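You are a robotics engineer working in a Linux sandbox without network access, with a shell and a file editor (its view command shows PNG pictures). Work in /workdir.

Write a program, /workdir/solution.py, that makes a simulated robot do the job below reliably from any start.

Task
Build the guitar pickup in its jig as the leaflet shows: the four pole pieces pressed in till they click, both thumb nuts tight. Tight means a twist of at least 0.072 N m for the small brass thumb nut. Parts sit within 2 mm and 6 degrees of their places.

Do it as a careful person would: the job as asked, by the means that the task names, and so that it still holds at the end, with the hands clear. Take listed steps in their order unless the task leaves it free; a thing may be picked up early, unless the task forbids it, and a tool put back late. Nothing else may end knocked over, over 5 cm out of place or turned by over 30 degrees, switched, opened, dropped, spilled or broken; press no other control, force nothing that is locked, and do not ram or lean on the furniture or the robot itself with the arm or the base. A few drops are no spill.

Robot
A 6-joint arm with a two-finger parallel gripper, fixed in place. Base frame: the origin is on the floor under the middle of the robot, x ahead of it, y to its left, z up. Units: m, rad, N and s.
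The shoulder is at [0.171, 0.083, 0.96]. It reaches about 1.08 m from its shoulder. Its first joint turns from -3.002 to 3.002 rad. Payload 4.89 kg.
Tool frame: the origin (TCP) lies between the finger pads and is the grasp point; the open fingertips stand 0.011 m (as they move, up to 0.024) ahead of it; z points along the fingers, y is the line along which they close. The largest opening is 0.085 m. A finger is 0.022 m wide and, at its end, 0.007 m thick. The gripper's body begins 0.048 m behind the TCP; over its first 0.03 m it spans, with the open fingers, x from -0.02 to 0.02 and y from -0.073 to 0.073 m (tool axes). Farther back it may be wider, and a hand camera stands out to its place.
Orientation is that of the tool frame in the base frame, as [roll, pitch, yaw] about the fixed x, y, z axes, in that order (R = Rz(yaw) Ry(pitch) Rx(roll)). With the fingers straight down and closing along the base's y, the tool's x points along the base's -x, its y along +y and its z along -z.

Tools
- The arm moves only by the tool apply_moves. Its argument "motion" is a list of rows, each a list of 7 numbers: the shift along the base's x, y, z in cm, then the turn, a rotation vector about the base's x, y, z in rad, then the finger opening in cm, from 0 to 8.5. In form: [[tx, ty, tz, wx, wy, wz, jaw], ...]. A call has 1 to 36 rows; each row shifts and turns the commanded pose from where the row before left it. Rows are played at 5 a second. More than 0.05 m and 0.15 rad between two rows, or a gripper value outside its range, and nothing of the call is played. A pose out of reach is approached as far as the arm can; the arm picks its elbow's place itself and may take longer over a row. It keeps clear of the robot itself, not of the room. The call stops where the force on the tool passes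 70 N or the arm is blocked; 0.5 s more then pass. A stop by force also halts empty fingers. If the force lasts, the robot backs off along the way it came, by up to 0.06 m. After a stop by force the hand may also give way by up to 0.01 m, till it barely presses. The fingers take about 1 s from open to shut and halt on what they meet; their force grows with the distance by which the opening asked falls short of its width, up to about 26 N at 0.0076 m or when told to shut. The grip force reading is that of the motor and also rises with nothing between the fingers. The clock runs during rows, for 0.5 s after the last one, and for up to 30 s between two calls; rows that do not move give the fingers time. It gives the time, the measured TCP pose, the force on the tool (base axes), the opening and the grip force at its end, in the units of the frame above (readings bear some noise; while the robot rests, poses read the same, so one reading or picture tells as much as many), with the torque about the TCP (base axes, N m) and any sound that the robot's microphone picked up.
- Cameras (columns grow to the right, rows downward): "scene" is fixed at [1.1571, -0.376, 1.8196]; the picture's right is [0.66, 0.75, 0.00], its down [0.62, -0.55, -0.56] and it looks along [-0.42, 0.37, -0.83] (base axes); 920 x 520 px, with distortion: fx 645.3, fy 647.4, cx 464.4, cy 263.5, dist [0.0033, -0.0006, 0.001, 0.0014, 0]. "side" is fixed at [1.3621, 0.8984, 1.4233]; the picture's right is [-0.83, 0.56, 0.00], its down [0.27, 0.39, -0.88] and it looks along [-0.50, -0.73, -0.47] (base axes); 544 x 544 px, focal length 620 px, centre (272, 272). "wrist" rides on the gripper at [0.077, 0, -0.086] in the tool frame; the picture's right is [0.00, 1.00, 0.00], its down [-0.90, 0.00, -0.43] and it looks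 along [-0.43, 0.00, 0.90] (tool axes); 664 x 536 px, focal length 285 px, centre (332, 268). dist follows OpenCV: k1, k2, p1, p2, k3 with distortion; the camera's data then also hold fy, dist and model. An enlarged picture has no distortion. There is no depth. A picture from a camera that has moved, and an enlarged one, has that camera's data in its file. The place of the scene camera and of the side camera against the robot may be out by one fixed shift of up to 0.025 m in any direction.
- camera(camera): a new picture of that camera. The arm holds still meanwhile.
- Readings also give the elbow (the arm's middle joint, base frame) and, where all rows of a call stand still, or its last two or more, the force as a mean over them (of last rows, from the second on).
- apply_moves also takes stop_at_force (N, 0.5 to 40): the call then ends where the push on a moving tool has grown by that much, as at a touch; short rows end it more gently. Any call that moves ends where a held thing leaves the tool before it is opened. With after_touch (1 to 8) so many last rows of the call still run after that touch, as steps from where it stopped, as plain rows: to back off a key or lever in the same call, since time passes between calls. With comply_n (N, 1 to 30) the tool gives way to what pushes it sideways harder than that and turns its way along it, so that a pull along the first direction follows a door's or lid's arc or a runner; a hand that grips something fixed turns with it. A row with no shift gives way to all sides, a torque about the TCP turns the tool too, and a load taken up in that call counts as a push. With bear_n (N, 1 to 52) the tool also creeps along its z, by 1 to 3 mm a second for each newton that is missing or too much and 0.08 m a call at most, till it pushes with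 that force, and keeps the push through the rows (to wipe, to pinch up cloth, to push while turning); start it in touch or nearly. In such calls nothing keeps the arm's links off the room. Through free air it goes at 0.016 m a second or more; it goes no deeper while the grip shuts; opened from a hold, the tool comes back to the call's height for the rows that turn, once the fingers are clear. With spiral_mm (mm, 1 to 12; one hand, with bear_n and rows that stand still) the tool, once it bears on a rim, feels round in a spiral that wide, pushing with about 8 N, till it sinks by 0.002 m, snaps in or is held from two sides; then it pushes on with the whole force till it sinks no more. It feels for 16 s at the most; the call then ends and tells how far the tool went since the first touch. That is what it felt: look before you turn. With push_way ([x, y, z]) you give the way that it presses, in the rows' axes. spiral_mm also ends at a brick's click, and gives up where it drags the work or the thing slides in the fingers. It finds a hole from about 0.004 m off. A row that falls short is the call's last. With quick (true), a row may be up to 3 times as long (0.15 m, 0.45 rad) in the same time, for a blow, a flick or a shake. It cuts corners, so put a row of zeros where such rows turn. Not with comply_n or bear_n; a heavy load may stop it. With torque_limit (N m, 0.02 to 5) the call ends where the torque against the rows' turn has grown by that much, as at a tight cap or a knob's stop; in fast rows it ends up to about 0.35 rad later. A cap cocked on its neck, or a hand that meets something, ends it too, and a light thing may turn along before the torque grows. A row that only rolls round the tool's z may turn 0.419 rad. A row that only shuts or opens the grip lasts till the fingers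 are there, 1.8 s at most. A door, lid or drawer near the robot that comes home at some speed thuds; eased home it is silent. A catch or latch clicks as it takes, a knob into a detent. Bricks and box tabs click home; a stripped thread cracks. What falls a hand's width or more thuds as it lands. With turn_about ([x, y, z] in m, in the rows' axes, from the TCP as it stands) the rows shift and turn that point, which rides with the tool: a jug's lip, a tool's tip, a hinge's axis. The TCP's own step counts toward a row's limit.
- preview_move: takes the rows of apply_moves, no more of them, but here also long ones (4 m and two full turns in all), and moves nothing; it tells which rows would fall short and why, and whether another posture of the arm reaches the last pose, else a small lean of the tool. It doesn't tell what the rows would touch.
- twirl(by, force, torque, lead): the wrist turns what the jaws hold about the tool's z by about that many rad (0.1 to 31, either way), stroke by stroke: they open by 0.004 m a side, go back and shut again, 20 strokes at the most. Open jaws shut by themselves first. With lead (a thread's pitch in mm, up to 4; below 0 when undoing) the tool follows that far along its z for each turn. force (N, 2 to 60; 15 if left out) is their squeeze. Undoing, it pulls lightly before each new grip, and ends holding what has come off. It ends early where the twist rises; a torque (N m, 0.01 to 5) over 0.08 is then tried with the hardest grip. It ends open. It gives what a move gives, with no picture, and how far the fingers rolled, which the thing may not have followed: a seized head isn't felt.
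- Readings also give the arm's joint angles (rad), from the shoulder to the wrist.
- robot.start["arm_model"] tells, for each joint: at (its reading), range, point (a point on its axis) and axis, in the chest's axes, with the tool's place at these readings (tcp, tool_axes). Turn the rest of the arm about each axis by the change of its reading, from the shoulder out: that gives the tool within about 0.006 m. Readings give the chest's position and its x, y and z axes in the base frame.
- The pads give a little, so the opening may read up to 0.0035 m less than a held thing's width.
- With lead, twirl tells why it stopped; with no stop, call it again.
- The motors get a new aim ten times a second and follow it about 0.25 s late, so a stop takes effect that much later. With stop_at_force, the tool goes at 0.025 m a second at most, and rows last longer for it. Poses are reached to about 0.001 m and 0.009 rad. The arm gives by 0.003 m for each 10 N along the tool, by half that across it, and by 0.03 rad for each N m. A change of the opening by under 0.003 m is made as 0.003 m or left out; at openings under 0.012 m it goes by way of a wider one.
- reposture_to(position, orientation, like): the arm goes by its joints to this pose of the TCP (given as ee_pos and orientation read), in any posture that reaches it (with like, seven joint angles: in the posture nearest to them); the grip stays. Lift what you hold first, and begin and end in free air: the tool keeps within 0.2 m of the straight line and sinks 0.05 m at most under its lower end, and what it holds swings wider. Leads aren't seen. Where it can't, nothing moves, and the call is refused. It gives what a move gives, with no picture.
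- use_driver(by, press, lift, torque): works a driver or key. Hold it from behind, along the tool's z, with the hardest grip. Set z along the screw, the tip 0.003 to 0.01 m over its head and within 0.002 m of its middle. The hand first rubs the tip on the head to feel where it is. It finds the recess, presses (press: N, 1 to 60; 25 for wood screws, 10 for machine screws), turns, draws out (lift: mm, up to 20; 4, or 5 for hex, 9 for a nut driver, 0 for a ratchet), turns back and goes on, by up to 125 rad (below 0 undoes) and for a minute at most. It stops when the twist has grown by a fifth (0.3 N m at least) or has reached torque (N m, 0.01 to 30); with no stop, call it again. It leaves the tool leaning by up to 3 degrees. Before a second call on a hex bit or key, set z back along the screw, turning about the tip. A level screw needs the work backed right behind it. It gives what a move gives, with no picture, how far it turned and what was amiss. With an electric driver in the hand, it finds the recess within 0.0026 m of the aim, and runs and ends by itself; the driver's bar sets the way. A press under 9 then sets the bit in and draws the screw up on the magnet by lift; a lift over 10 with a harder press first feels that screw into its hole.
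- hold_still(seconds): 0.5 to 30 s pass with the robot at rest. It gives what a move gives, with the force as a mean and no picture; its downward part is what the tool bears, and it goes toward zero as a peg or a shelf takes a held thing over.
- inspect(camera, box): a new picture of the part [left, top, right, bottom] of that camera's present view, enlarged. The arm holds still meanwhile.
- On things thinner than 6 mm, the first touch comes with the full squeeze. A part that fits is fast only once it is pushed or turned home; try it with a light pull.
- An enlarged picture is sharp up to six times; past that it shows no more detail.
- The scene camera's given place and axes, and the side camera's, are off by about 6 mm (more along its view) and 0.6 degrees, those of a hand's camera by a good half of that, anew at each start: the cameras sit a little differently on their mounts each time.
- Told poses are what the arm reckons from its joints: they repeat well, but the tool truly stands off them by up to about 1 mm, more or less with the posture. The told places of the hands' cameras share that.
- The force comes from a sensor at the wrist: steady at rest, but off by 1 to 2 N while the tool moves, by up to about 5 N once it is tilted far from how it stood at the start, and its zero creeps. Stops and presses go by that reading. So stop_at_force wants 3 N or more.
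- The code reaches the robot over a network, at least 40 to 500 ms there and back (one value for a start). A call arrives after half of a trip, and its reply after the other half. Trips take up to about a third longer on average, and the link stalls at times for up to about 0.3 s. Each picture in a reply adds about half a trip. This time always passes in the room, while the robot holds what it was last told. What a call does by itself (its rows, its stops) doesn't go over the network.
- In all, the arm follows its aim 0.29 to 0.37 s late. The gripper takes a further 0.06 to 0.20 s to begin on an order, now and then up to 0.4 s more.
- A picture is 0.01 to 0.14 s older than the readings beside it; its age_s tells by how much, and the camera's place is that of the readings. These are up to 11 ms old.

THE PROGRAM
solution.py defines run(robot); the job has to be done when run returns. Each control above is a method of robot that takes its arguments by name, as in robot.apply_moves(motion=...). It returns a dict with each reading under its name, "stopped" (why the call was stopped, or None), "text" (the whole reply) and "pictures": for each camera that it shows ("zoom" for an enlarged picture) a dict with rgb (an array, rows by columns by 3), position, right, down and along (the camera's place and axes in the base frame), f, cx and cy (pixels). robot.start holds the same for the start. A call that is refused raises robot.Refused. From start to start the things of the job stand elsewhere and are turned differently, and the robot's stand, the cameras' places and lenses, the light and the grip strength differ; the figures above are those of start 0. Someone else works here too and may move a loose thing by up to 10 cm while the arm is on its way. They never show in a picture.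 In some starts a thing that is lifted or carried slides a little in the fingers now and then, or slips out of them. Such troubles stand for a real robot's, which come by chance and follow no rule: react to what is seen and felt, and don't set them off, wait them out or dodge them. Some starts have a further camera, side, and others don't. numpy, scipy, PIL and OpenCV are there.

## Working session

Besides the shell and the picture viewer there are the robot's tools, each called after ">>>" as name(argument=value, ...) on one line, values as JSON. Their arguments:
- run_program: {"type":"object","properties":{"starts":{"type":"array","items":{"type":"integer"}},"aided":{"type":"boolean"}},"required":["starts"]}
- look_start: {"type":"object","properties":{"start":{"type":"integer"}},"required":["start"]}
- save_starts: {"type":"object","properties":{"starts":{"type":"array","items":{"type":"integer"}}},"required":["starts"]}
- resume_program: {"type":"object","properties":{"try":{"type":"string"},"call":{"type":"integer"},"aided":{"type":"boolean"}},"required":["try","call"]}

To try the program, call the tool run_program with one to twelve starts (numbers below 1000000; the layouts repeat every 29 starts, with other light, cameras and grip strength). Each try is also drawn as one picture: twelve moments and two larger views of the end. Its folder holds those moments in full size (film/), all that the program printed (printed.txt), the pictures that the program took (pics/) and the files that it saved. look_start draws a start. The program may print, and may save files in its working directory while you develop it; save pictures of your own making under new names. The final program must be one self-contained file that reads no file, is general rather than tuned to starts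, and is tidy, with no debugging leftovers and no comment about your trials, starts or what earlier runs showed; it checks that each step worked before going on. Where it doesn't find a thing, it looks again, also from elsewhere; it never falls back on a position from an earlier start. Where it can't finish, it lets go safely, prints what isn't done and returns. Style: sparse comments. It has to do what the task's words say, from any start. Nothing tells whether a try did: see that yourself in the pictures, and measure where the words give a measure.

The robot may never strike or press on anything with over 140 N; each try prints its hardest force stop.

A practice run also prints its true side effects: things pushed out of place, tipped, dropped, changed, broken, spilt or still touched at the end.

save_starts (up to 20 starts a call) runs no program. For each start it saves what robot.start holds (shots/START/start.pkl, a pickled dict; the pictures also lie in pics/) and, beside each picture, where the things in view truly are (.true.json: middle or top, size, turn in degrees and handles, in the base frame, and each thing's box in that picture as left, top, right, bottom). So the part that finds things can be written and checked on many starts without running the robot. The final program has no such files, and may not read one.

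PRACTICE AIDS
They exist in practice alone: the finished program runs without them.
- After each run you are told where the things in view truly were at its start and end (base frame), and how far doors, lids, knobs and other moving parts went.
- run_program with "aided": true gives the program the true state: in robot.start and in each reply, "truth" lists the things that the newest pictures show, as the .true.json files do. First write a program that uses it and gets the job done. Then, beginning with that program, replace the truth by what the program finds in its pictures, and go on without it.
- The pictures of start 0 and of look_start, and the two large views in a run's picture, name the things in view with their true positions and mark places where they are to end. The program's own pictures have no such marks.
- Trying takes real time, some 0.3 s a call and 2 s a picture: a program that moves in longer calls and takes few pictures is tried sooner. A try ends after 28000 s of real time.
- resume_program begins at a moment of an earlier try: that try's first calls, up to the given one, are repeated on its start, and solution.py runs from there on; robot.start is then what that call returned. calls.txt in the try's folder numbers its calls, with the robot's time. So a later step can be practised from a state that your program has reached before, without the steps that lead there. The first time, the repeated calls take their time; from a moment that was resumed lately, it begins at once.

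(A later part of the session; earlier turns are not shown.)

```bash
cd /workdir && cat src/a_geom.py src/b_model.py src/d_arm.py
```

```text
"""Builds a guitar pickup in its jig. Lengths are in mm, poses are 4x4 matrices in the base frame."""
import collections
import contextlib
import functools
import itertools
import math

import cv2
import numpy as np
from scipy import ndimage
from scipy.optimize import least_squares
from scipy.spatial import cKDTree
from scipy.spatial.distance import cdist
from scipy.spatial.transform import Rotation

UP = np.array([0., 0., 1.])


# ---------------------------------------------------------------- geometry

def pose(at=(0, 0, 0), turn=(0, 0, 0)):
    T = np.eye(4)
    T[:3, :3] = Rotation.from_rotvec(turn).as_matrix()
    T[:3, 3] = at
    return T


def inv(T):
    out = np.eye(4)
    out[:3, :3] = T[:3, :3].T
    out[:3, 3] = -T[:3, :3].T @ T[:3, 3]
    return out


def carry(T, points):
    return np.asarray(points, float) @ T[:3, :3].T + T[:3, 3]


def shifted(T, by):
    return pose(by) @ T


def turned(T, turn, about=None):
    about = T[:3, 3] if about is None else np.asarray(about, float)
    return pose(about, turn) @ pose(-about) @ T


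def rotvec(T):
    return Rotation.from_matrix(T[:3, :3]).as_rotvec()


def difference(A, B):
    """Shift and turn, in base axes, that lead from B to A."""
    return np.r_[A[:3, 3] - B[:3, 3], rotvec(A @ inv(B))]


def norm(v):
    return float(np.linalg.norm(v))


def unit(v):
    return v / (np.linalg.norm(v, axis=-1, keepdims=True) + 1e-12)


def yaw_of(T):
    return math.atan2(T[1, 0], T[0, 0])


def tilt_of(T):
    return math.acos(np.clip(T[2, 2], -1, 1))


def wrap(angle, period=2 * math.pi):
    return (angle + period / 2) % period - period / 2


def turn_between(a, b):
    axis = np.cross(a, b)
    return unit(axis) * math.atan2(norm(axis), np.dot(a, b))


def rounded(length, width, radius=0., x=0., y=0.):
    corners = []
    for k, (sx, sy) in enumerate(((1, 1), (-1, 1), (-1, -1), (1, -1))):
        a = (k + np.linspace(0, 1, 7 if radius else 1)) * math.pi / 2
        corners.append(np.c_[x + sx * (length / 2 - radius) + radius * np.cos(a),
                             y + sy * (width / 2 - radius) + radius * np.sin(a)])
    return np.vstack(corners)


def circle(diameter, x=0.):
    return rounded(diameter, diameter, diameter / 2, x)


def trace(outline, step):
    """Evenly spread points of a closed outline, with their tangents."""
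    ring = np.vstack([outline, outline[:1]])
    run = np.r_[0, np.cumsum(np.linalg.norm(np.diff(ring, axis=0), axis=1))]
    count = max(20, round(run[-1] / step))
    at = (np.arange(count) + .5) * run[-1] / count
    here, ahead, behind = (np.c_[np.interp((at + d) % run[-1], run, ring[:, 0]),
                                 np.interp((at + d) % run[-1], run, ring[:, 1])] for d in (0, .3, -.3))
    return here, unit(ahead - behind)


class Shape:
    """A solid of upright prisms (outline, foot, top), holes (outline, foot, top) and rods (x, diameter, foot, top)."""
    CELL = .25

    def __init__(self, prisms, holes=(), rods=(), step=2.):
        self.rods = rods
        solids = list(prisms) + [(circle(d, x), z0, z1) for x, d, z0, z1 in rods]
        corners = np.vstack([o for o, _, _ in solids])
        self.lo = np.r_[corners.min(0), min(s[1] for s in solids)]
        self.hi = np.r_[corners.max(0), max(s[2] for s in solids)]
        self.middle = (self.lo + self.hi) / 2
        self.radius = norm(self.hi - self.lo) / 2
        size = np.ceil((self.hi - self.lo)[:2] / self.CELL).astype(int) + 9
        self.foot, self.top = np.full(size, np.inf), np.full(size, -np.inf)
        for outline, z0, z1 in solids:
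            inner = self._cells(outline)
            self.foot[inner] = np.minimum(self.foot[inner], z0)
            self.top[inner] = np.maximum(self.top[inner], z1)
        for outline, z0, _ in holes:
            self.top[self._cells(outline)] = z0
        self.core = ndimage.minimum_filter(self.top, 3)
        edges = []
        rims = [(o, z, face) for o, z0, z1 in prisms for z, face in ((z1, 1), (z0, -1))]
        rims += [(o[::-1], z, face) for o, z0, z1 in holes for z, face in ((z1, 1), (z0, -1)) if face > 0 or z0 == 0]
        for outline, z, face in rims:
            p, t = trace(outline, step)
            flat = np.zeros(len(p))
            edges.append(np.c_[p, flat + z, t, flat, t[:, 1], -t[:, 0], flat, flat + face])
        edges = np.vstack(edges)
        free = ~self.inside(edges[:, :3] + .8 * edges[:, 6:9] - .3 * edges[:, 9:] * UP)
        self.edges = edges[free]
        self.cloud = self._surface(solids)
        self.body = self._interior()

    def _cells(self, outline):
        mask = np.zeros(self.top.shape, np.uint8)
        corners = ((outline - self.lo[:2]) / self.CELL + 4)[:, ::-1]
        return cv2.fillPoly(mask, [np.round(corners * 16).astype(np.int32)], 1, shift=4) > 0

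    def index(self, p):
        cell = np.round((p[..., :2] - self.lo[:2]) / self.CELL + 4).astype(int)
        return np.clip(cell[..., 0], 0, len(self.top) - 1), np.clip(cell[..., 1], 0, self.top.shape[1] - 1)

    def _surface(self, solids):
        walls = [np.c_[p, np.full(len(p), z)] for outline, z0, z1 in solids for p in [trace(outline, 2.)[0]]
                 for z in np.linspace(z0, z1, 2 + int((z1 - z0) / 4))]
        grid = np.stack(np.meshgrid(*(np.arange(self.lo[k] + 1.5, self.hi[k], 3.) for k in (0, 1))), -1).reshape(-1, 2)
        foot, top = self.foot[self.index(grid)], self.top[self.index(grid)]
        return np.vstack(walls + [np.c_[grid, z][top > foot] for z in (foot, top)] + [self.edges[self.edges[:, 9] > 0, :3]])

    def _interior(self, depth=1.2, count=800):
        points = np.random.default_rng(0).uniform(self.lo, self.hi, (40 * count, 3))
        around = depth * np.vstack([np.eye(3), -np.eye(3)])
        return points[self.inside(points[:, None] + around).all(1)][:count]

    def inside(self, p):
        cell = self.index(p)
        return (p[..., 2] < self.core[cell] - .2) & (p[..., 2] > self.foot[cell] + .05)

    def hides(self, points, eye):
        """Which of the points this solid hides from the eye; all in its own frame."""
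        way = unit(eye - points)
        with np.errstate(divide='ignore', invalid='ignore'):
            a, b = (self.lo - points) / way, (self.hi - points) / way
        near = np.fmax(np.fmin(a, b).max(1), .5)
        far = np.fmax(a, b).min(1)
        hidden = far > near
        reach = near[hidden, None] + (far - near)[hidden, None] * np.linspace(.02, .98, 14)
        hidden[hidden] = self.inside(points[hidden, None] + reach[..., None] * way[hidden, None]).any(1)
        return hidden

    def contour(self, eye):
        """Points and tangents of the edges that show from the eye."""
        p, t, side, face = self.edges[:, :3], self.edges[:, 3:6], self.edges[:, 6:9], self.edges[:, 9]
        way = unit(eye - p)
        shows = ((way * side).sum(1) > .05) | (way[:, 2] * face > 0)
        points, tangents = [p[shows]], [t[shows]]
        for x, diameter, z0, z1 in self.rods:
            axis = np.array([[x, 0, z] for z in np.arange(z0 + 1.5, z1 - 1, 1.5)])
            across = unit(np.cross(UP, eye - axis[0])) * diameter / 2
            points += [axis + across, axis - across]
            tangents.append(np.tile(UP, (2 * len(axis), 1)))
        points, tangents = np.vstack(points), np.vstack(tangents)
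        shows = ~self.hides(points, eye)
        return points[shows], tangents[shows]


# ---------------------------------------------------------------- the hand

def tip_reach(gap):
    """How far the fingertips stand ahead of the TCP."""
    return math.sqrt(56. ** 2 - (gap / 2 - 6.8) ** 2) - 31.9


def hand_outline(gap):
    """Corner pairs of boxes, in the tool frame, that cover what the camera sees of the hand."""
    tip, inner = tip_reach(gap), gap / 2
    boxes = [((-11.7, inner - .3, tip - 38), (11.7, inner + 8, tip + 2)),
             ((-9, inner + 6, tip - 38), (9, inner + 16, tip - 9)),
             ((-18, inner + 1, tip - 52), (18, inner + 32, tip - 35)),
             ((-20, min(inner, 20), -75), (20, max(inner + 33, 61), tip - 50))]
    boxes += [((lo[0], -hi[1], lo[2]), (hi[0], -lo[1], hi[2])) for lo, hi in boxes]
    return boxes + [((-32, -38, -90), (32, 38, -52))]


def hand_steps(shut, wide):
    """The hand's underside while the fingers go from one opening to the other: x from and to, |y| from and to, z."""
    tip, inner, outer = tip_reach(shut), shut / 2, wide / 2
    return np.array([(-11, 11, inner, outer + 6.8, tip), (-11, 11, inner, outer + 12.3, tip - 5.3),
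                     (-11, 11, inner, outer + 17, tip - 15), (-20, 20, -9, outer + 33, tip - 35),
                     (-22, 22, -9, max(outer + 33, 60), -46), (-42, 42, -9, 45, -74), (0, 105, -9, 45, -60)])


@functools.cache
def underside(shut, wide):
    def spread(a, b):
        return np.linspace(a, b, 2 + int((b - a) / 10))

    return np.array([(x, side * y, z) for x0, x1, y0, y1, z in hand_steps(shut, wide)
                     for x in spread(x0, x1) for y in spread(max(y0, 0), y1) for side in (1, -1)])


def hand_points(tool, shut, wide):
    return carry(tool, underside(round(shut), round(wide)))


def headroom(tool, points, shut, wide, margin):
    """How far the hand can advance along its fingers before it comes to one of the points."""
    x, y, z = carry(inv(tool), points).T
    y, room = abs(y), 999.
    for x0, x1, y0, y1, bottom in hand_steps(shut, wide):
        under = (x > x0 - margin) & (x < x1 + margin) & (y > y0 - margin) & (y < y1 + margin)
        room = min(room, z[under].min(initial=999.) - bottom)
    return room


MOUNT = pose((76.9, 0, -85.4), (0, -.4442, 0)) @ pose(turn=(0, 0, math.pi / 2))
DOWN = pose(turn=(0, math.pi, 0))


def hand_pose(at, yaw=0., lean=(0, 0, 0)):
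    """Fingers down; at yaw 0 the camera is on the robot's side."""
    return pose(at, lean) @ pose(turn=(0, 0, yaw)) @ DOWN


def yaw_and_lean(T):
    lean = turn_between(UP, -T[:3, 2])
    return yaw_of(pose(turn=-lean) @ T @ inv(DOWN)), lean


def between(A, B, share):
    return hand_pose(*(a + (b - a) * share for a, b in zip((A[:3, 3], *yaw_and_lean(A)), (B[:3, 3], *yaw_and_lean(B)))))


# ---------------------------------------------------------------- the things

NAMES = {'base': 'base plate', 'pole': 'pole piece', 'coil': 'coil', 'fibre': 'fibre plate', 'cover': 'cover',
         'ring': 'mounting ring', 'nut': 'thumb nut', 'rack': 'rack of pole pieces'}
POLE_X, STUD_X, RACK_X = (-22.5, -7.5, 7.5, 22.5), (-50, 50), (-54, -18, 18, 54)


def bores(diameter, places, top, foot=0):
    return [(circle(diameter, x), foot, top) for x in places]


def bracket(side):
    return side * np.array([(34.2, -23.9), (66.9, -23.9), (66.9, 23.9), (34.2, 23.9),
                            (34.2, 15.8), (58.8, 15.8), (58.8, -15.8), (34.2, -15.8)])


SHAPES = {
    'base': Shape([(rounded(116, 30, 3), 0, 4.9)], bores(6.5, POLE_X, 4.9, 1), [(x, 4, 4.9, 30) for x in STUD_X]),
    'pole': Shape([(circle(4.4), 0, 26)], rods=[(0, 6, .5, 25.5)]),
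    'coil': Shape([(rounded(68.6, 21.7, 10.85), 0, 11)], [(rounded(53, 7.8, 3.9), 0, 11)]),
    'fibre': Shape([(rounded(69, 22, 5.2), 0, 3)], bores(7.15, POLE_X, 3)),
    'cover': Shape([(rounded(79, 29.6, 5), 0, 21.5), (rounded(114, 16, 3), 0, 12)],
                   bores(7.35, POLE_X, 21.5) + bores(4.9, STUD_X, 12)),
    'ring': Shape([(rounded(124, 46, 6), 0, 5)], [(rounded(80.6, 31.3, 2), 0, 5)] + bores(5, STUD_X, 5)),
    'nut': Shape([(circle(14.5), 4.7, 13.8), (circle(9), 0, 4.7)], bores(4.6, [0], 13.8),
                 [(0, 14.5, 4.7, 13.8), (0, 9, 0, 4.7)]),
    'stud': Shape([(circle(4), 7.9, 8)], rods=[(0, 4, 0, 7.9)]),
    'jig': Shape([(rounded(155.3, 55.7), 0, 7.8)] + [(bracket(side), 7.8, 12.4) for side in (1, -1)]),
    'rack': Shape([(rounded(140, 24), 0, 11.8)], bores(6.8, RACK_X, 11.8, 4.5)),
    'rest': Shape([(rounded(58, 44), 0, 2.8)] + [(rounded(7.8, 44, 0, x), 2.8, 9.9) for x in (-24, 24)]),
}
SHAPES['jig'].body = SHAPES['jig'].body[SHAPES['jig'].body[:, 2] > 8]

# Colour against the bench's wood, as logs of red to green, green to blue and brightness; then the spread of each.
COLOURS = {
    'base': ((-.08, -.25, -1.13), (.06, .1, .35)),
    'pole': ((-.05, -.17, -.5), (.07, .12, .45)),
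    'coil': ((.53, .52, -.8), (.15, .2, .55)),
    'fibre': ((.85, -.08, -1.), (.15, .12, .45)),
    'cover': ((-.05, -.02, .2), (.06, .07, .18)),
    'ring': ((.31, .11, -.69), (.08, .11, .3)),
    'nut': ((.15, .58, -.15), (.12, .2, .6)),
    'jig': ((.14, -.1, -.9), (.08, .1, .35)),
    'rack': ((.09, .14, -.18), (.05, .07, .2)),
    'rest': ((.07, .12, -.1), (.05, .07, .2)),
}
PLATES, ROUND, FIXTURES = ('base', 'fibre', 'ring'), ('pole', 'nut'), ('jig', 'rack', 'rest')
REVERSIBLE = ('pole', 'coil', 'fibre', 'ring')
QUARTER = math.pi / 2

# The rolls about its own x at which a part may come to rest, and from how far past such a roll it falls back to it.
LIES = {'base': (0, 2.11, math.pi), 'pole': (0, QUARTER), 'coil': (0, QUARTER), 'fibre': (0, QUARTER),
        'cover': (0, QUARTER, math.pi), 'ring': (0, QUARTER), 'nut': (0, QUARTER, math.pi)}
TIPS = {'base': 1.15, 'pole': 0, 'coil': .85, 'fibre': 1.1, 'cover': .7, 'ring': 1.1, 'nut': 0}


def lowest(shape, T):
    return carry(T, shape.cloud)[:, 2].min()


@functools.cache
def resting(kind, roll):
    """A thing's pose where it lies at that roll on the plane z = 0, with its middle over the origin."""
    T = pose(turn=(roll, 0, 0))
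    return shifted(T, -np.r_[carry(T, SHAPES[kind].middle)[:2], lowest(SHAPES[kind], T)])


def end_for_end(kind, T):
    return T @ turned(np.eye(4), (0, math.pi, 0), SHAPES[kind].middle)


def tidied(kind, T):
    """Of the poses that look alike, the most upright one, with its y pointing upward if it has toppled."""
    if kind in REVERSIBLE and T[2, 2] < 0:
        T = end_for_end(kind, T)
    return T @ pose(turn=(0, 0, math.atan2(-T[2, 0], T[2, 1]) if kind in ROUND else math.pi * (T[2, 1] < -.5)))


def nearest_lie(kind, T):
    return min(LIES.get(kind, (0,)), key=lambda roll: abs(roll - tilt_of(T)))


class Hold:
    """Two faces to grip; their frame lies midway between their upper brims, with y across them."""

    def __init__(self, brim, width, half_length, height, overlap=0., roll=0., turn=0., cost=0.):
        self.frame = pose(brim, (-roll, 0, 0)) @ pose(turn=(0, 0, turn))
        self.width, self.half_length, self.height, self.depth, self.cost = width, half_length, height, height + overlap, cost


HOLDS = {
    'base': [Hold((0, 0, 4.9), 30, 55, 4.9, .5), Hold((0, 15, 2.45), 4.9, 35, 12, roll=QUARTER),
             Hold((0, 0, 0), 30, 55, 4.9, 2, math.pi)]
    + [Hold((x, 0, 30), 4, 2, 13, turn=QUARTER, cost=4) for x in STUD_X],
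    'pole': [Hold((0, 0, 26), 6, 2, 9), Hold((0, 0, 13), 6, 11, 3, .5, QUARTER, QUARTER),
             Hold((0, 1, 13), 26, 1, 3, 1.5, QUARTER, cost=1)],
    'coil': [Hold((0, 0, 11), 21.7, 23, 8), Hold((0, 0, 11), 68.6, 2, 8, turn=QUARTER, cost=.7),
             Hold((0, 10.85, 5.5), 11, 23, 10, roll=QUARTER)],
    'fibre': [Hold((0, 0, 3), 22, 29, 3, .7), Hold((0, 0, 3), 69, 6, 3, .7, turn=QUARTER, cost=.7),
              Hold((0, 11, 1.5), 3, 29, 8, roll=QUARTER)],
    'cover': [Hold((0, 0, 21.5), 29.6, 34, 12.5), Hold((0, 0, 21.5), 79, 9, 8, turn=QUARTER, cost=3),
              Hold((0, 14.8, 10.75), 21.5, 34, 12, roll=QUARTER), Hold((0, 0, 0), 29.6, 34, 12, roll=math.pi)],
    'ring': [Hold((0, 0, 5), 46, 56, 5, .7), Hold((0, 23, 2.5), 5, 56, 9, roll=QUARTER)]
    + [Hold((x, 0, 5), 21.7, 3, 5, .7, turn=QUARTER, cost=3) for x in (-51.15, 51.15)],
    'nut': [Hold((0, 0, 13.8), 14.7, 2, 6.8), Hold((0, 0, 9.2), 14.7, 4, 5, roll=QUARTER, turn=QUARTER),
            Hold((0, 2, 6.9), 13.8, 3, 6, roll=QUARTER, cost=1), Hold((0, 0, 4.7), 14.7, 2, 7, roll=math.pi)],
}

# Where, in a toppled round part's frame, the pads' lower corner goes to turn it by a right angle; and the hand's lean.
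CORNERS = {('pole', QUARTER): (0, -3, 20), ('nut', QUARTER): (0, -7.25, 13), ('nut', math.pi): (0, 2.5, 13.8)}
TIPPING_LEAN = 1.

# Height of a part's place over the base plate's underside; how far above that it first meets what guides it;
# and how far above that it may be let go.
Seat = collections.namedtuple('Seat', 'height rim slack')
SEATS = {'base': Seat(0, 4.5, 1.8), 'pole': Seat(1, 4, 3.1), 'coil': Seat(5, 22, 4), 'fibre': Seat(16, 11, 3),
         'cover': Seat(5, 25, 1.8), 'ring': Seat(17, 13, 3), 'nut': Seat(22, 8, 6.2)}
JIG_FLOOR, POLE_IN_RACK = 8.1, 4.5


# ---------------------------------------------------------------- the arm

class Trouble(Exception):
    """A step did not work out, and may be tried again."""


class GiveUp(Exception):
    """The job can't be finished."""


class Arm:
    """Keeps track of the pose that the robot was told, since its moves are relative to that."""
    OPEN = 85.

    def __init__(self, robot):
        self.robot, self.mount, self.jaw, self.sounds = robot, MOUNT, self.OPEN, []
        self.shoulder = 1000 * np.add(robot.start['chest position'], robot.start['arm_model']['point'][0])
        self.read(robot.start)
        self.resync()

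    def wrist(self, T):
        """The first joint's angle, and the places of the wrist's joints from the hand back."""
        last = T[:3, 3] - 242 * T[:3, 2]
        x, y, _ = last - self.shoulder
        azimuth = math.atan2(y, x) - math.asin(min(127 / math.hypot(x, y), 1))
        across = np.array([-math.sin(azimuth), math.cos(azimuth), 0])
        middle = last - 100 * unit(np.cross(T[:3, 2], across))
        return azimuth, np.array([last, middle, middle - 127 * across])

    def spare_reach(self, T):
        return 817 - norm(self.wrist(T)[1][-1] - self.shoulder)

    def can_take(self, T, bench):
        """Whether the joints allow the pose, with the wrist well above the bench."""
        (azimuth, joints), (yaw, lean) = self.wrist(T), yaw_and_lean(T)
        return (abs(yaw) < 3 and abs(azimuth - yaw) < 2.9 - .4 * norm(lean) and norm(lean) < 1.12
                and joints[:, 2].min() > bench + 95 and norm(joints[-1] - self.shoulder) < 814)

    def within_reach(self, T, spare=5., about=None):
        """The pose, leant outward as far as it takes to reach it."""
        axis = unit(np.cross(T[:3, 3] - self.shoulder, UP))
        for lean in np.arange(0, .7, .01):
            leant = turned(T, lean * axis, about)
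            if self.spare_reach(leant) > spare:
                break
        return leant

    def read(self, reply):
        self.reply = reply
        self.tool = pose(np.array(reply['ee_pos']) * 1000, Rotation.from_euler('xyz', reply['orientation']).as_rotvec())
        self.gap = reply['finger_gap'] * 1000
        self.force = np.array(reply['force'], float)
        self.sounds += [line for line in reply.get('text', '').splitlines() if line.startswith('heard')]

    def resync(self):
        joints = self.reply['joint angles']
        self.aim, self.yaw, self.landings = self.tool, joints[0] - joints[-1], 0

    def rows(self, target, step=45.):
        (yaw0, lean0), (yaw1, lean1) = yaw_and_lean(self.aim), yaw_and_lean(target)
        yaw0, self.yaw = self.yaw + wrap(yaw0 - self.yaw), yaw1
        start, way = self.aim[:3, 3], target[:3, 3] - self.aim[:3, 3]
        count = max(1, math.ceil(norm(way) / step), math.ceil((abs(yaw1 - yaw0) + norm(lean1 - lean0)) / .14))
        rows = []
        for share in np.arange(1, count + 1) / count:
            T = hand_pose(start + way * share, yaw0 + (yaw1 - yaw0) * share, lean0 + (lean1 - lean0) * share)
            change, self.aim = difference(T, self.aim), T
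            rows.append([*(change[:3] / 10), *change[3:], self.jaw / 10])
        return rows

    def still(self, count=1):
        return [[0., 0., 0., 0., 0., 0., self.jaw / 10]] * count

    def play(self, rows, **options):
        """Plays the rows; tells whether they ran to their end."""
        for k in range(0, len(rows), 36):
            self.read(self.robot.apply_moves(motion=[[float(v) for v in row] for row in rows[k:k + 36]], **options))
            if self.reply['stopped'] or 'out of reach' in self.reply['text']:
                self.resync()
                if 'left the tool' in (self.reply['stopped'] or ''):
                    raise Trouble('the part slipped out of the fingers')
                return False
        return True

    def go(self, *targets, jaw=None, step=45.):
        """Moves through free air."""
        self.jaw = self.jaw if jaw is None else float(jaw)
        if not self.play([row for target in targets for row in self.rows(target, step)]):
            raise Trouble('the arm did not get through')
        self.landings += 1
        slip = difference(self.tool, self.aim) / min(self.landings + .5, 6)
        self.aim = turned(shifted(self.aim, slip[:3]), slip[3:])

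    def settle(self, target, points, within):
        """The arm lands a little off; it lands anew until the points, given in the tool frame, stand right sideways."""
        self.go(target, step=6)
        for k in range(9):
            miss = carry(target, points) - carry(self.tool, points)
            if np.linalg.norm(miss[:, :2], axis=1).max() < within * (1 + k / 10):
                break
            aside = turned(shifted(target, (3 * math.cos(2.4 * k), 3 * math.sin(2.4 * k), 2)), (0, 0, .02 * (-1) ** k))
            self.go(aside, aside, target)

    def feel(self, target, force=4., step=2.):
        """Moves slowly; tells whether the hand met something on the way."""
        way, before = unit(target[:3, 3] - self.aim[:3, 3]), self.force
        if not self.play(self.rows(target, step), stop_at_force=force):
            return True
        pressing = (before - self.force) @ way > 1.8
        if pressing and force < 6:
            self.play(self.rows(shifted(self.aim, way * (difference(self.tool, self.aim)[:3] @ way))))
        return pressing

    def set_jaw(self, jaw):
        self.jaw = float(min(jaw, self.OPEN))
        self.play(self.still())

    def heard(self, sound):
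        return any(sound in line for line in self.sounds)

    def twirl(self, by, torque, lead):
        """Turns what stands between the jaws; tells why it stopped."""
        self.read(self.robot.twirl(by=by, force=15, torque=torque, lead=lead))
        self.resync()
        self.jaw = self.gap
        return self.reply['stopped'] or ''

    def look(self, point, width):
        """An enlarged picture that is about so wide at the point."""
        q = carry(inv(self.tool @ self.mount), point)
        lens = self.robot.start['pictures']['wrist']
        size = np.array(lens['rgb'].shape[1::-1])
        half = size / 2 * np.clip(width * lens['f'] / q[2] / size[0], 1 / 6, 1)
        middle = np.clip(lens['f'] * q[:2] / q[2] + (lens['cx'], lens['cy']), half, size - half)
        box = [round(float(v)) for v in np.r_[middle - half, middle + half]]
        picture = self.robot.inspect(camera='wrist', box=box)['pictures']['zoom']
        axes = Rotation.from_matrix(np.array([picture[k] for k in ('right', 'down', 'along')]).T)
        told = pose(np.array(picture['position']) * 1000, axes.as_rotvec()) @ inv(MOUNT)
        apart = difference(self.tool, told)
        return View(picture, turned(shifted(told, apart[:3] / 2), apart[3:] * .3), self.gap, self.mount)
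```

```bash
cd /workdir && python build.py hooks.py && cat src/c_view.py src/e_calib.py src/f_find.py
```

```text
# ---------------------------------------------------------------- pictures

class View:
    """A picture of the hand camera, with the tool's pose and opening at that time."""
    BLURS = (1., 2., 4.)

    def __init__(self, picture, tool, gap, mount):
        self.rgb, self.tool, self.gap = picture['rgb'], tool, gap
        self.f, self.centre = picture['f'], np.array([picture['cx'], picture['cy']]) - .5
        self.fields = {}
        self.remount(mount)

    def remount(self, mount):
        self.camera = self.tool @ mount
        self.eye, self.to_camera = self.camera[:3, 3], inv(self.camera)
        self.free = np.ones(self.rgb.shape[:2], np.uint8)
        for lo, hi in hand_outline(self.gap):
            corners = carry(self.tool, list(itertools.product(*zip(lo, hi))))
            cv2.fillConvexPoly(self.free, cv2.convexHull(self.project(corners).astype(np.int32)), 0)

    def project(self, points):
        q = carry(self.to_camera, points)
        return self.f * q[..., :2] / np.maximum(q[..., 2:], 1.) + self.centre

    def rays(self, pixels):
        q = (np.asarray(pixels, float) - self.centre) / self.f
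        return np.concatenate([q, np.ones_like(q[..., :1])], -1) @ self.camera[:3, :3].T

    def on_level(self, pixels, z):
        rays = self.rays(pixels)
        return self.eye + rays * (z - self.eye[2]) / rays[..., 2:]

    def sees(self, points):
        u, v = np.moveaxis(np.round(self.project(points)).astype(int), -1, 0)
        h, w = self.free.shape
        return (u > 2) & (v > 2) & (u < w - 3) & (v < h - 3) & (self.free[v.clip(0, h - 1), u.clip(0, w - 1)] > 0)

    def sample(self, image, pixels):
        grid = np.asarray(pixels, np.float32)
        return cv2.remap(image, grid if grid.ndim == 3 else grid[None], None, cv2.INTER_LINEAR,
                         borderMode=cv2.BORDER_REPLICATE)

    def tones(self):
        """Each pixel's colour against that of the bench's wood."""
        r, g, b = np.moveaxis(np.log(cv2.GaussianBlur(self.rgb, (0, 0), 1).astype(np.float32) + 8), -1, 0)
        tones = np.dstack([r - g, g - b, g])
        some = tones[::4, ::4][self.free[::4, ::4] > 0]
        wood = np.array([.2, .34, np.percentile(some[:, 2], 75)])
        for spread in (2, 1.5, 1, 1):
            weight = np.exp(-np.square((some - wood) / (.06, .12, .3) / spread).sum(1) / 2) + 1e-9
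            wood = weight @ some / weight.sum()
        return tones - wood.astype(np.float32)

    def beside_edges(self, solids):
        """A mask that blanks out the solids' edges."""
        mask = np.ones_like(self.free)
        for shape, T in solids:
            points, tangents = shape.contour(carry(inv(T), self.eye))
            ends = np.stack([self.project(carry(T, points + side * tangents)) for side in (-1.1, 1.1)], 1)
            width = max(2, round(1.8 * self.f / norm(T[:3, 3] - self.eye)))
            cv2.polylines(mask, list(np.round(ends.clip(-1e4, 1e4)).astype(np.int32)), False, 0, width)
        return mask

    def beside(self, cloud):
        """A mask that blanks out a thing."""
        hull = cv2.convexHull(self.project(cloud).clip(-1e4, 1e4).astype(np.int32))
        return cv2.erode(cv2.fillConvexPoly(np.ones_like(self.free), hull, 0), None, iterations=round(self.f / 120))

    def field(self, blur):
        if blur not in self.fields:
            self.fields[blur] = edge_field(self.rgb, blur)
        return self.fields[blur]

    def edges_near(self, pixels, normals, span):
        """Offset along each normal of the likeliest edge within span pixels, and its strength."""
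        blur = min(self.BLURS, key=lambda b: abs(math.log(b * 5 / span)))
        steps = np.linspace(-1, 1, 13)
        field = self.sample(self.field(blur), pixels[:, None] + (steps * span)[:, None] * normals[:, None])
        nx, ny = normals[:, :1], normals[:, 1:]
        power = np.sqrt(np.maximum(field[..., 0] * (nx * nx - ny * ny) + field[..., 1] * 2 * nx * ny, 0))
        before, here, after = power[:, :-2], power[:, 1:-1], power[:, 2:]
        clarity = here ** 2 / (here ** 2 + FAINT_EDGE ** 2) * ((here >= before) & (here > after))
        rows, best = np.arange(len(pixels)), (clarity * np.exp(-1.5 * steps[1:-1] ** 2)).argmax(1)
        before, here, after = before[rows, best], here[rows, best], after[rows, best]
        between = np.clip((after - before) / (2 * np.maximum(2 * here - before - after, 1e-9)), -.5, .5)
        return (best - 5 + between) * span / 6, clarity[rows, best]

    def changes_since(self, earlier):
        """How much each pixel stands out as changed against a picture from the same place."""
        pixels = np.indices(self.free.shape)[::-1].transpose(1, 2, 0)
        new, old = (np.log(cv2.GaussianBlur(view.rgb.astype(np.float32), (0, 0), .8) + 20) for view in (self, earlier))
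        old = earlier.sample(old, earlier.project(self.eye + 300 * self.rays(pixels)))
        old += np.median((new - old)[self.free > 0], 0)
        change = np.square(new - new.clip(cv2.erode(old, None), cv2.dilate(old, None))).sum(2)
        change = change / (change + .3 ** 2) * self.free
        return cv2.GaussianBlur(change, (0, 0), self.f / 250) - .6 * cv2.GaussianBlur(change, (0, 0), self.f / 40)


FAINT_EDGE = .1


def edge_field(rgb, blur):
    """Colour gradient as a vector of doubled angle; its length is the squared step height."""
    level = cv2.GaussianBlur(np.log(rgb.astype(np.float32) + 25), (0, 0), blur)
    gx, gy = (cv2.Sobel(level, -1, k, 1 - k, scale=math.hypot(blur, 1) * 2.5 / 8) for k in (1, 0))
    return np.dstack([(gx * gx - gy * gy).sum(2), (2 * gx * gy).sum(2)])


def likeness(tones, kind):
    usual, spread = np.array(COLOURS[kind], np.float32)
    return np.exp(-np.square((tones - usual) / spread).sum(-1) / 4)


def in_sight(points, view, others):
    shows = view.sees(points)
    for other, at in others:
        back = inv(at)
        shows[shows] = ~other.hides(carry(back, points[shows]), carry(back, view.eye))
    return shows


def visible_edges(shape, T, view, others=()):
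    """The edges of a shape at T that the view can show, and the count of those that face it."""
    points, tangents = shape.contour(carry(inv(T), view.eye))
    shows = in_sight(carry(T, points), view, others)
    return points[shows], tangents[shows], len(points)


def measure_edges(T, view, points, tangents, span, slide=(0, 0)):
    """For each edge point: miss in mm, clarity, image normal, and how the miss changes with a shift of the point."""
    world = carry(T, points)
    pixels = view.project(world)
    along = unit(view.project(world + .1 * tangents @ T[:3, :3].T) - pixels)
    normals = np.c_[-along[:, 1], along[:, 0]]
    q = carry(view.to_camera, world)
    scale = view.f / np.maximum(q[:, 2], 1.)
    offset, clarity = view.edges_near(pixels + np.outer(scale, slide), normals, max(span * scale.mean(), 2.5))
    slope = np.c_[normals, -(normals * q[:, :2]).sum(1) / q[:, 2]] @ view.camera[:3, :3].T
    return offset / scale, clarity, normals, slope


# How far a fit may stray, along and about the base's axes.
FREE, LEVEL = np.array([20, 20, 20, .7, .7, .7]), np.array([20, 20, .1, .001, .001, .7])
STEADY, UPRIGHT = np.array([3, 3, .1, .004, .004, .05]), np.array([3, 3, .1, .002, .002, .002])
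COARSE, FINE = (4, 3, 2, 1.5, 1, 1), (2, 1.4, 1, .7, .5, .5)
Match = collections.namedtuple('Match', 'pose score scores')


def fit(shape, T, views, spans=FINE, leeway=FREE, others=(), axes=np.eye(3)):
    """Moves the shape from T onto the edges in the views. A view's score is the share of the edges that it bears out."""
    first, slides, scores = T, np.zeros((len(views), 2)), np.zeros(len(views))
    ranges = np.array([norm(T[:3, 3] - view.eye) for view in views])
    stiffness = np.diag(1 / np.square(np.r_[leeway, np.repeat(.1 + ranges / 1500, 2)]))
    stiffness[:6, :6] = np.kron(np.eye(2), axes) @ stiffness[:6, :6] @ np.kron(np.eye(2), axes.T)
    for k, span in enumerate(spans):
        if k % 3 == 0:
            seen = [visible_edges(shape, T, view, others) for view in views]
        H, g = stiffness, -stiffness @ np.r_[difference(T, first), slides.ravel()]
        for n, (view, (points, tangents, count)) in enumerate(zip(views, seen)):
            scores[n] = 0
            if len(points) < 8:
                continue
            miss, clarity, normals, slope = measure_edges(T, view, points, tangents, span, slides[n])
            pixel = ranges[n] / view.f
            width = max(span * .3, pixel * .8)
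            weight = clarity / (1 + (miss / width) ** 2) ** 2 / (2 * width) ** 2
            J = np.zeros((len(points), len(g)))
            J[:, :3], J[:, 3:6] = slope, np.cross(points @ T[:3, :3].T, slope)
            J[:, 6 + 2 * n:8 + 2 * n] = normals
            H, g = H + J.T @ (J * weight[:, None]), g + J.T @ (weight * miss)
            scores[n] = (clarity * np.exp(-(miss / max(.35, pixel)) ** 2)).sum() / max(len(points), count * .55)
        step = np.linalg.solve(H, g)
        T, slides = turned(shifted(T, step[:3]), step[3:6]), slides + step[6:].reshape(-1, 2)
    return Match(T, np.sort(scores)[-2:].mean(), scores)


def best(matches):
    return max(matches, key=lambda match: match.score)


# ---------------------------------------------------------------- where the camera really sits

def landmarks(views):
    """Pairs of sight lines, in camera axes, to marks that two of the views share."""
    finder, found, pairs = cv2.SIFT_create(1500, contrastThreshold=.012), [], []
    for view in views:
        grey = cv2.GaussianBlur(cv2.cvtColor(view.rgb, cv2.COLOR_RGB2GRAY), (0, 0), .7)
        marks, looks = finder.detectAndCompute(grey, view.free)
        if len(marks) > 10:
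            pixels = np.array([mark.pt for mark in marks]) - .25
            found.append((view, unit(np.c_[(pixels - view.centre) / view.f, np.ones(len(pixels))]), looks))
    for (a, rays_a, looks_a), (b, rays_b, looks_b) in itertools.combinations(found, 2):
        same = [m for m, rival in cv2.BFMatcher().knnMatch(looks_a, looks_b, k=2) if m.distance < .75 * rival.distance]
        if norm(a.eye - b.eye) > 40:
            pairs.append((a, rays_a[[m.queryIdx for m in same]], b, rays_b[[m.trainIdx for m in same]]))
    return pairs


def triangulate(pairs, mount):
    """The marks' places, and by how much (in mm at 250 mm) their sight lines pass each other."""
    points, misses = [], []
    for a, rays_a, b, rays_b in pairs:
        A, B = a.tool @ mount, b.tool @ mount
        rays_a, rays_b, baseline = rays_a @ A[:3, :3].T, rays_b @ B[:3, :3].T, B[:3, 3] - A[:3, 3]
        normal = np.cross(rays_a, rays_b)
        depth = (np.cross(baseline, rays_b) * normal).sum(1) / (np.square(normal).sum(1) + 1e-12)
        points.append(A[:3, 3] + rays_a * depth[:, None])
        misses.append(unit(normal) @ baseline / np.maximum(abs(depth), 100) * 250)
    return np.vstack(points), np.concatenate(misses)


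def commonest_height(points, within):
    z = np.sort(points[:, 2])
    level = z[(np.searchsorted(z, z + within) - np.searchsorted(z, z - within)).argmax()]
    return float(np.median(z[abs(z - level) < within]))


def calibrate(pairs):
    """The mount that makes the sight lines meet. Its shift along the tool stays unknown."""
    def mount_of(x):
        return turned(shifted(MOUNT, (x[0], x[1], 0)), x[2:] / 1000)

    def misfit(x, scale):
        misses = triangulate(pairs, mount_of(x))[1]
        return np.r_[misses / np.hypot(misses, 2 * scale), x / (4, 4, 12, 12, 12)]

    x = np.zeros(5)
    for scale in (3, 1, .4, .2):
        x = least_squares(misfit, x, args=(scale,)).x
    return mount_of(x)


# ---------------------------------------------------------------- finding things

@functools.cache
def template(kind, roll):
    """How a lying thing shows from about above: edge points by height with their normals' angles, and points on and around it."""
    shape, T = SHAPES[kind], resting(kind, roll)
    edges = []
    for azimuth in np.arange(6) * math.pi / 3:
        way = np.array([.3 * math.cos(azimuth), .3 * math.sin(azimuth), 1])
        points, tangents = shape.contour(carry(inv(T), 900 * way))
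        tangents = tangents @ T[:3, :3].T
        tangents -= np.outer(tangents[:, 2], way)
        edges.append(np.c_[carry(T, points), np.arctan2(tangents[:, 0], -tangents[:, 1])])
    edges = np.vstack(edges)
    band = (edges[:, 2].max() - edges[:, 2]) // 4.5
    rims = [edges[band == k] for k in np.unique(band) if np.mean(band == k) > .08]
    grid = np.mgrid[-90:90, -90:90, :1].reshape(3, -1).T
    apart = cKDTree(carry(T, shape.cloud)[:, :2]).query(grid[:, :2], distance_upper_bound=5)[0]
    return rims, carry(T, shape.body), grid[abs(apart - 4) < .6]


class Plan:
    """The views, laid over each other as seen from straight above, without the edges of the known solids."""

    def __init__(self, views, bench, lo, hi, cell=1.5, known=()):
        self.views, self.bench, self.cell = views, bench, cell
        self.grid = np.stack(np.meshgrid(*(np.arange(lo[k], hi[k], cell) for k in (0, 1))), -1)
        self.smooth = [cv2.GaussianBlur(view.rgb, (0, 0), .5 * cell * view.f / (view.eye[2] - bench)) for view in views]
        self.unexplained = [view.beside_edges(known) for view in views]
        self.layers = {}

    def layer(self, height):
        """Edges and colours of a plane over the bench, with each view's share in them."""
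        height = round(height / 2) * 2
        if height not in self.layers:
            points = np.dstack([self.grid, np.full(self.grid.shape[:2], self.bench + height)])
            seen = np.array([ndimage.binary_erosion(view.sees(points), iterations=2) for view in self.views])
            shares = (seen / np.maximum(seen.sum(0), 1.3)).astype(np.float32)
            edges, tones = 0, []
            for view, smooth, unexplained, share in zip(self.views, self.smooth, self.unexplained, shares):
                pixels = view.project(points)
                field = edge_field(view.sample(smooth, pixels), .8) * view.sample(unexplained, pixels)[..., None]
                edges = edges + field * (share / (np.linalg.norm(field, axis=-1) + .15 ** 2))[..., None]
                tones.append(view.sample(view.tones, pixels))
            self.layers[height] = edges, np.array(tones), shares
        return self.layers[height]

    def stencil(self, points, weights, yaw, half):
        image = np.zeros((2 * half + 1,) * 2, np.float32)
        cells = np.round(carry(pose(turn=(0, 0, yaw)), points[:, :3])[:, :2] / self.cell).astype(int) + half
        np.add.at(image, (cells[:, 1], cells[:, 0]), weights)
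        return cv2.GaussianBlur(image, (0, 0), .7)

    def cells(self, points):
        cells = np.round((np.asarray(points)[..., :2] - self.grid[0, 0]) / self.cell).astype(int)
        return cells[..., 1].clip(0, len(self.grid) - 1), cells[..., 0].clip(0, self.grid.shape[1] - 1)

    def distance_from(self, points):
        empty = np.ones(self.grid.shape[:2], bool)
        empty[self.cells(points)] = False
        return ndimage.distance_transform_edt(empty) * self.cell

    def bare(self):
        """Where nothing but the bench's wood shows."""
        edges, tones, shares = self.layer(0)
        wood = ((abs(tones - (0, 0, -.1)) < (.13, .22, .5)).all(-1) * shares).sum(0)
        busy = cv2.GaussianBlur(np.linalg.norm(edges, axis=-1), (0, 0), 6)
        return (cv2.GaussianBlur(wood, (0, 0), 5) > .55) & (busy < .22)

    def scores(self, kind, roll, floor, taken):
        """How well a thing fits at each place by its edges and its colour, beside the points that are taken; and at which yaw."""
        shape, (rims, body, around) = SHAPES[kind], template(kind, roll)
        count, half = sum(map(len, rims)), int((shape.radius + 6) / self.cell) + 2
        clear = (self.distance_from(taken) > 3).astype(np.float32)
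        _, tones, shares = self.layer(floor + body[:, 2].mean())
        colour = (likeness(tones, kind) * shares).sum(0) * (1 if kind in PLATES else .4 * clear)
        fields = [[field * clear for field in cv2.split(self.layer(floor + rim[:, 2].mean())[0])] for rim in rims]
        halves = 1 if roll == 0 or kind in REVERSIBLE else 2
        steps = 1 if kind in ROUND and roll != QUARTER else max(int(shape.radius * 1.2 / self.cell), 8) * halves
        scores, yaws = np.full(colour.shape, -1.), np.zeros(colour.shape)
        for yaw in np.linspace(0, halves * math.pi, steps, endpoint=False):
            patch = self.stencil(body, 1 / len(body), yaw, half) - self.stencil(around, .7 / len(around), yaw, half)
            score = cv2.filter2D(colour, -1, patch)
            for rim, pair in zip(rims, fields):
                for field, part in zip(pair, (np.cos, np.sin)):
                    score += cv2.filter2D(field, -1, self.stencil(rim, part(2 * (rim[:, 3] + yaw)) / count, yaw, half))
            if kind not in PLATES:
                score /= np.maximum(cv2.filter2D(clear, -1, self.stencil(np.vstack(rims), 1 / count, yaw, half)), .5) ** .7
            yaws[score > scores] = yaw
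            scores = np.maximum(scores, score)
        return scores, yaws

    def peaks(self, scores, count, apart):
        scores = scores.copy()
        for _ in range(count):
            cell = np.unravel_index(scores.argmax(), scores.shape)
            yield cell
            scores[np.linalg.norm(self.grid - self.grid[cell], axis=-1) < max(10, apart)] = -9

    def guess(self, kind, roll, floor, cell, yaw):
        return pose((*self.grid[cell], self.bench + floor), (0, 0, yaw)) @ resting(kind, roll)


def views_of(shape, T, views):
    """The views that show most of a shape, the steepest first."""
    points = carry(T, shape.body)
    shares = [view.sees(points).mean() for view in views]
    rank = [share + unit(view.eye - T[:3, 3])[2] for view, share in zip(views, shares)]
    return [views[k] for k in np.argsort(rank)[::-1] if shares[k] > .4][:4]


def colour_score(kind, T, views, others):
    points, scores = carry(T, SHAPES[kind].body), [0]
    for view in views:
        shows = in_sight(points, view, others)
        alike = likeness(view.sample(view.tones, view.project(points))[0], kind)
        scores.append(alike[shows].sum() / max(shows.sum(), len(points) / 2))
    return max(scores)


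def levelled(kind, T, floor):
    """The pose in which a thing rests on a level floor, nearest to T."""
    middle = carry(T, SHAPES[kind].middle)
    return pose((*middle[:2], floor), (0, 0, yaw_of(T))) @ resting(kind, nearest_lie(kind, T))


def fit_leaning(kind, T, views, bench):
    """Tries the ways in which a thing may lean on something, about where it shows at T."""
    shape, eye = SHAPES[kind], views[0].eye
    pivot = shape.body.mean(0)
    middle, tries = carry(T, pivot), []
    pitches = (0,) if kind in ROUND and nearest_lie(kind, T) == QUARTER else (0, .2, -.2, .42, -.42)
    for roll, pitch in itertools.product((0, .2, -.2, .45, -.45, .7, -.7), pitches):
        R = (pose(turn=(0, 0, yaw_of(T))) @ pose(turn=(0, pitch, 0)) @ pose(turn=(nearest_lie(kind, T) + roll, 0, 0))
             @ pose(-pivot))
        z = max(bench - lowest(shape, R), middle[2] + 2)
        at = eye + (middle - eye) * (z - eye[2]) / (middle[2] - eye[2])
        spans = COARSE[2:] if kind in ROUND else (6,) + COARSE[:-1]
        tries.append(fit(shape, shifted(R, at), views[:1], spans, FREE * (1, 1, .3, .3, .3, 1)))
    tries.sort(key=lambda match: -match.score)
    return best(fit(shape, match.pose, views, COARSE[2 * (kind in ROUND):] + FINE) for match in tries[:5])


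def footing(kind, T, bench, others):
    """Whether the bench or the others hold a thing in this pose, and what share of it lies inside them."""
    cloud, body = carry(T, SHAPES[kind].cloud), carry(T, SHAPES[kind].body)
    level = min(abs(tilt_of(T) - roll) for roll in LIES[kind]) < .12
    borne, inside = level and cloud[:, 2].min() < bench + 2.5, body[:, 2] < bench - 1
    for other, at in others:
        borne |= cKDTree(carry(at, other.cloud)).query(cloud)[0].min() < 3
        inside |= other.inside(carry(inv(at), body))
    return borne, inside.mean()


def match_near(kind, guess, views, bench, others):
    """The best pose of a thing near a guess; its score falls where it floats or cuts into something."""
    shape = SHAPES[kind]
    views = views_of(shape, guess, views)
    others = [(s, T) for s, T in others if norm(T[:3, 3] - guess[:3, 3]) < s.radius + shape.radius + 40]
    if not views:
        return Found(guess, 0, 0)
    spans = COARSE + FINE
    if kind == 'nut' and nearest_lie(kind, guess) == QUARTER:
        spun = (turned(guess, yaw * UP, carry(guess, shape.middle)) for yaw in np.arange(16) * math.pi / 8)
        guess = best(fit(shape, T, views, spans, LEVEL + (0, 0, 2, 0, 0, 0)) for T in spun).pose
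    matches = [fit(shape, levelled(kind, guess, bench), views, spans, LEVEL, others)]
    raised = lowest(shape, guess) > bench + 2 or abs(tilt_of(guess) - nearest_lie(kind, guess)) > .05
    may_lean = kind not in FIXTURES and (kind in PLATES or raised or matches[0].score < .6)
    if may_lean and colour_score(kind, guess, views, ()) > .15:
        match = best([fit_leaning(kind, guess, views, bench), fit(shape, guess, views, spans)])
        T = tidied(kind, match.pose)
        level = levelled(kind, T, 0)
        if norm(rotvec(T @ inv(level))) < (.15 if kind in ROUND else .05):
            floor = carry(T, shape.middle)[2] - carry(level, shape.middle)[2]
            if floor < bench + 1.5:
                match = fit(shape, shifted(level, bench * UP), views, spans, LEVEL, others)
            elif kind in ROUND:
                match = fit(shape, shifted(level, floor * UP), views, FINE, LEVEL + (0, 0, 5, 0, 0, 0), others)
        if lowest(shape, match.pose) < bench + 48:
            matches.append(match)
    found = []
    for match in matches:
        borne, inside = footing(kind, match.pose, bench, others) if kind not in FIXTURES else (True, 0)
        doubt = .12 * (not borne and kind not in PLATES) + max(inside - .1, 0)
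        found.append(Found(tidied(kind, match.pose), match.score - doubt, colour_score(kind, match.pose, views, others)))
    return best(found)


def match_pole(guesses, views, bench, others):
    """The best pose of a pole piece near the guesses; it is taken to lie or stand straight if that fits about as well."""
    shape, spans, found = SHAPES['pole'], COARSE[1:] + FINE, []
    tries = sorted((fit(shape, T, views, COARSE[1:], FREE / 4) for T in guesses), key=lambda match: -match.scores.mean())
    for rough, slide in itertools.product(tries[:6], (0, -3, 3)):
        leaning = fit(shape, rough.pose @ pose((0, 0, slide)), views, spans, FREE / 4)
        T = tidied('pole', leaning.pose)
        level = levelled('pole', T, 0)
        floor = carry(T, shape.middle)[2] - carry(level, shape.middle)[2]
        floor, sink = (bench, 0) if floor < bench + 2.5 else (floor, 3)
        straight = fit(shape, shifted(level, floor * UP), views, spans, LEVEL + (0, 0, sink, 0, 0, 0))
        for match, doubt in ((straight, 0), (leaning, .05)):
            borne, inside = footing('pole', match.pose, bench, others)
            found.append(Found(tidied('pole', match.pose), match.scores.mean() - doubt - inside - .1 * (not borne), 0))
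    return best(found)


Found = collections.namedtuple('Found', 'pose score colour')


def convincing(kind, found, fallen=False):
    if kind == 'pole':
        return found.score > .4
    score = found.score + .13 * fallen
    alike = score > (.4 if kind in FIXTURES else .45) and score + found.colour > (.85 if kind == 'jig' else 1.05)
    return alike or found.score > .66 and found.colour > .05
```

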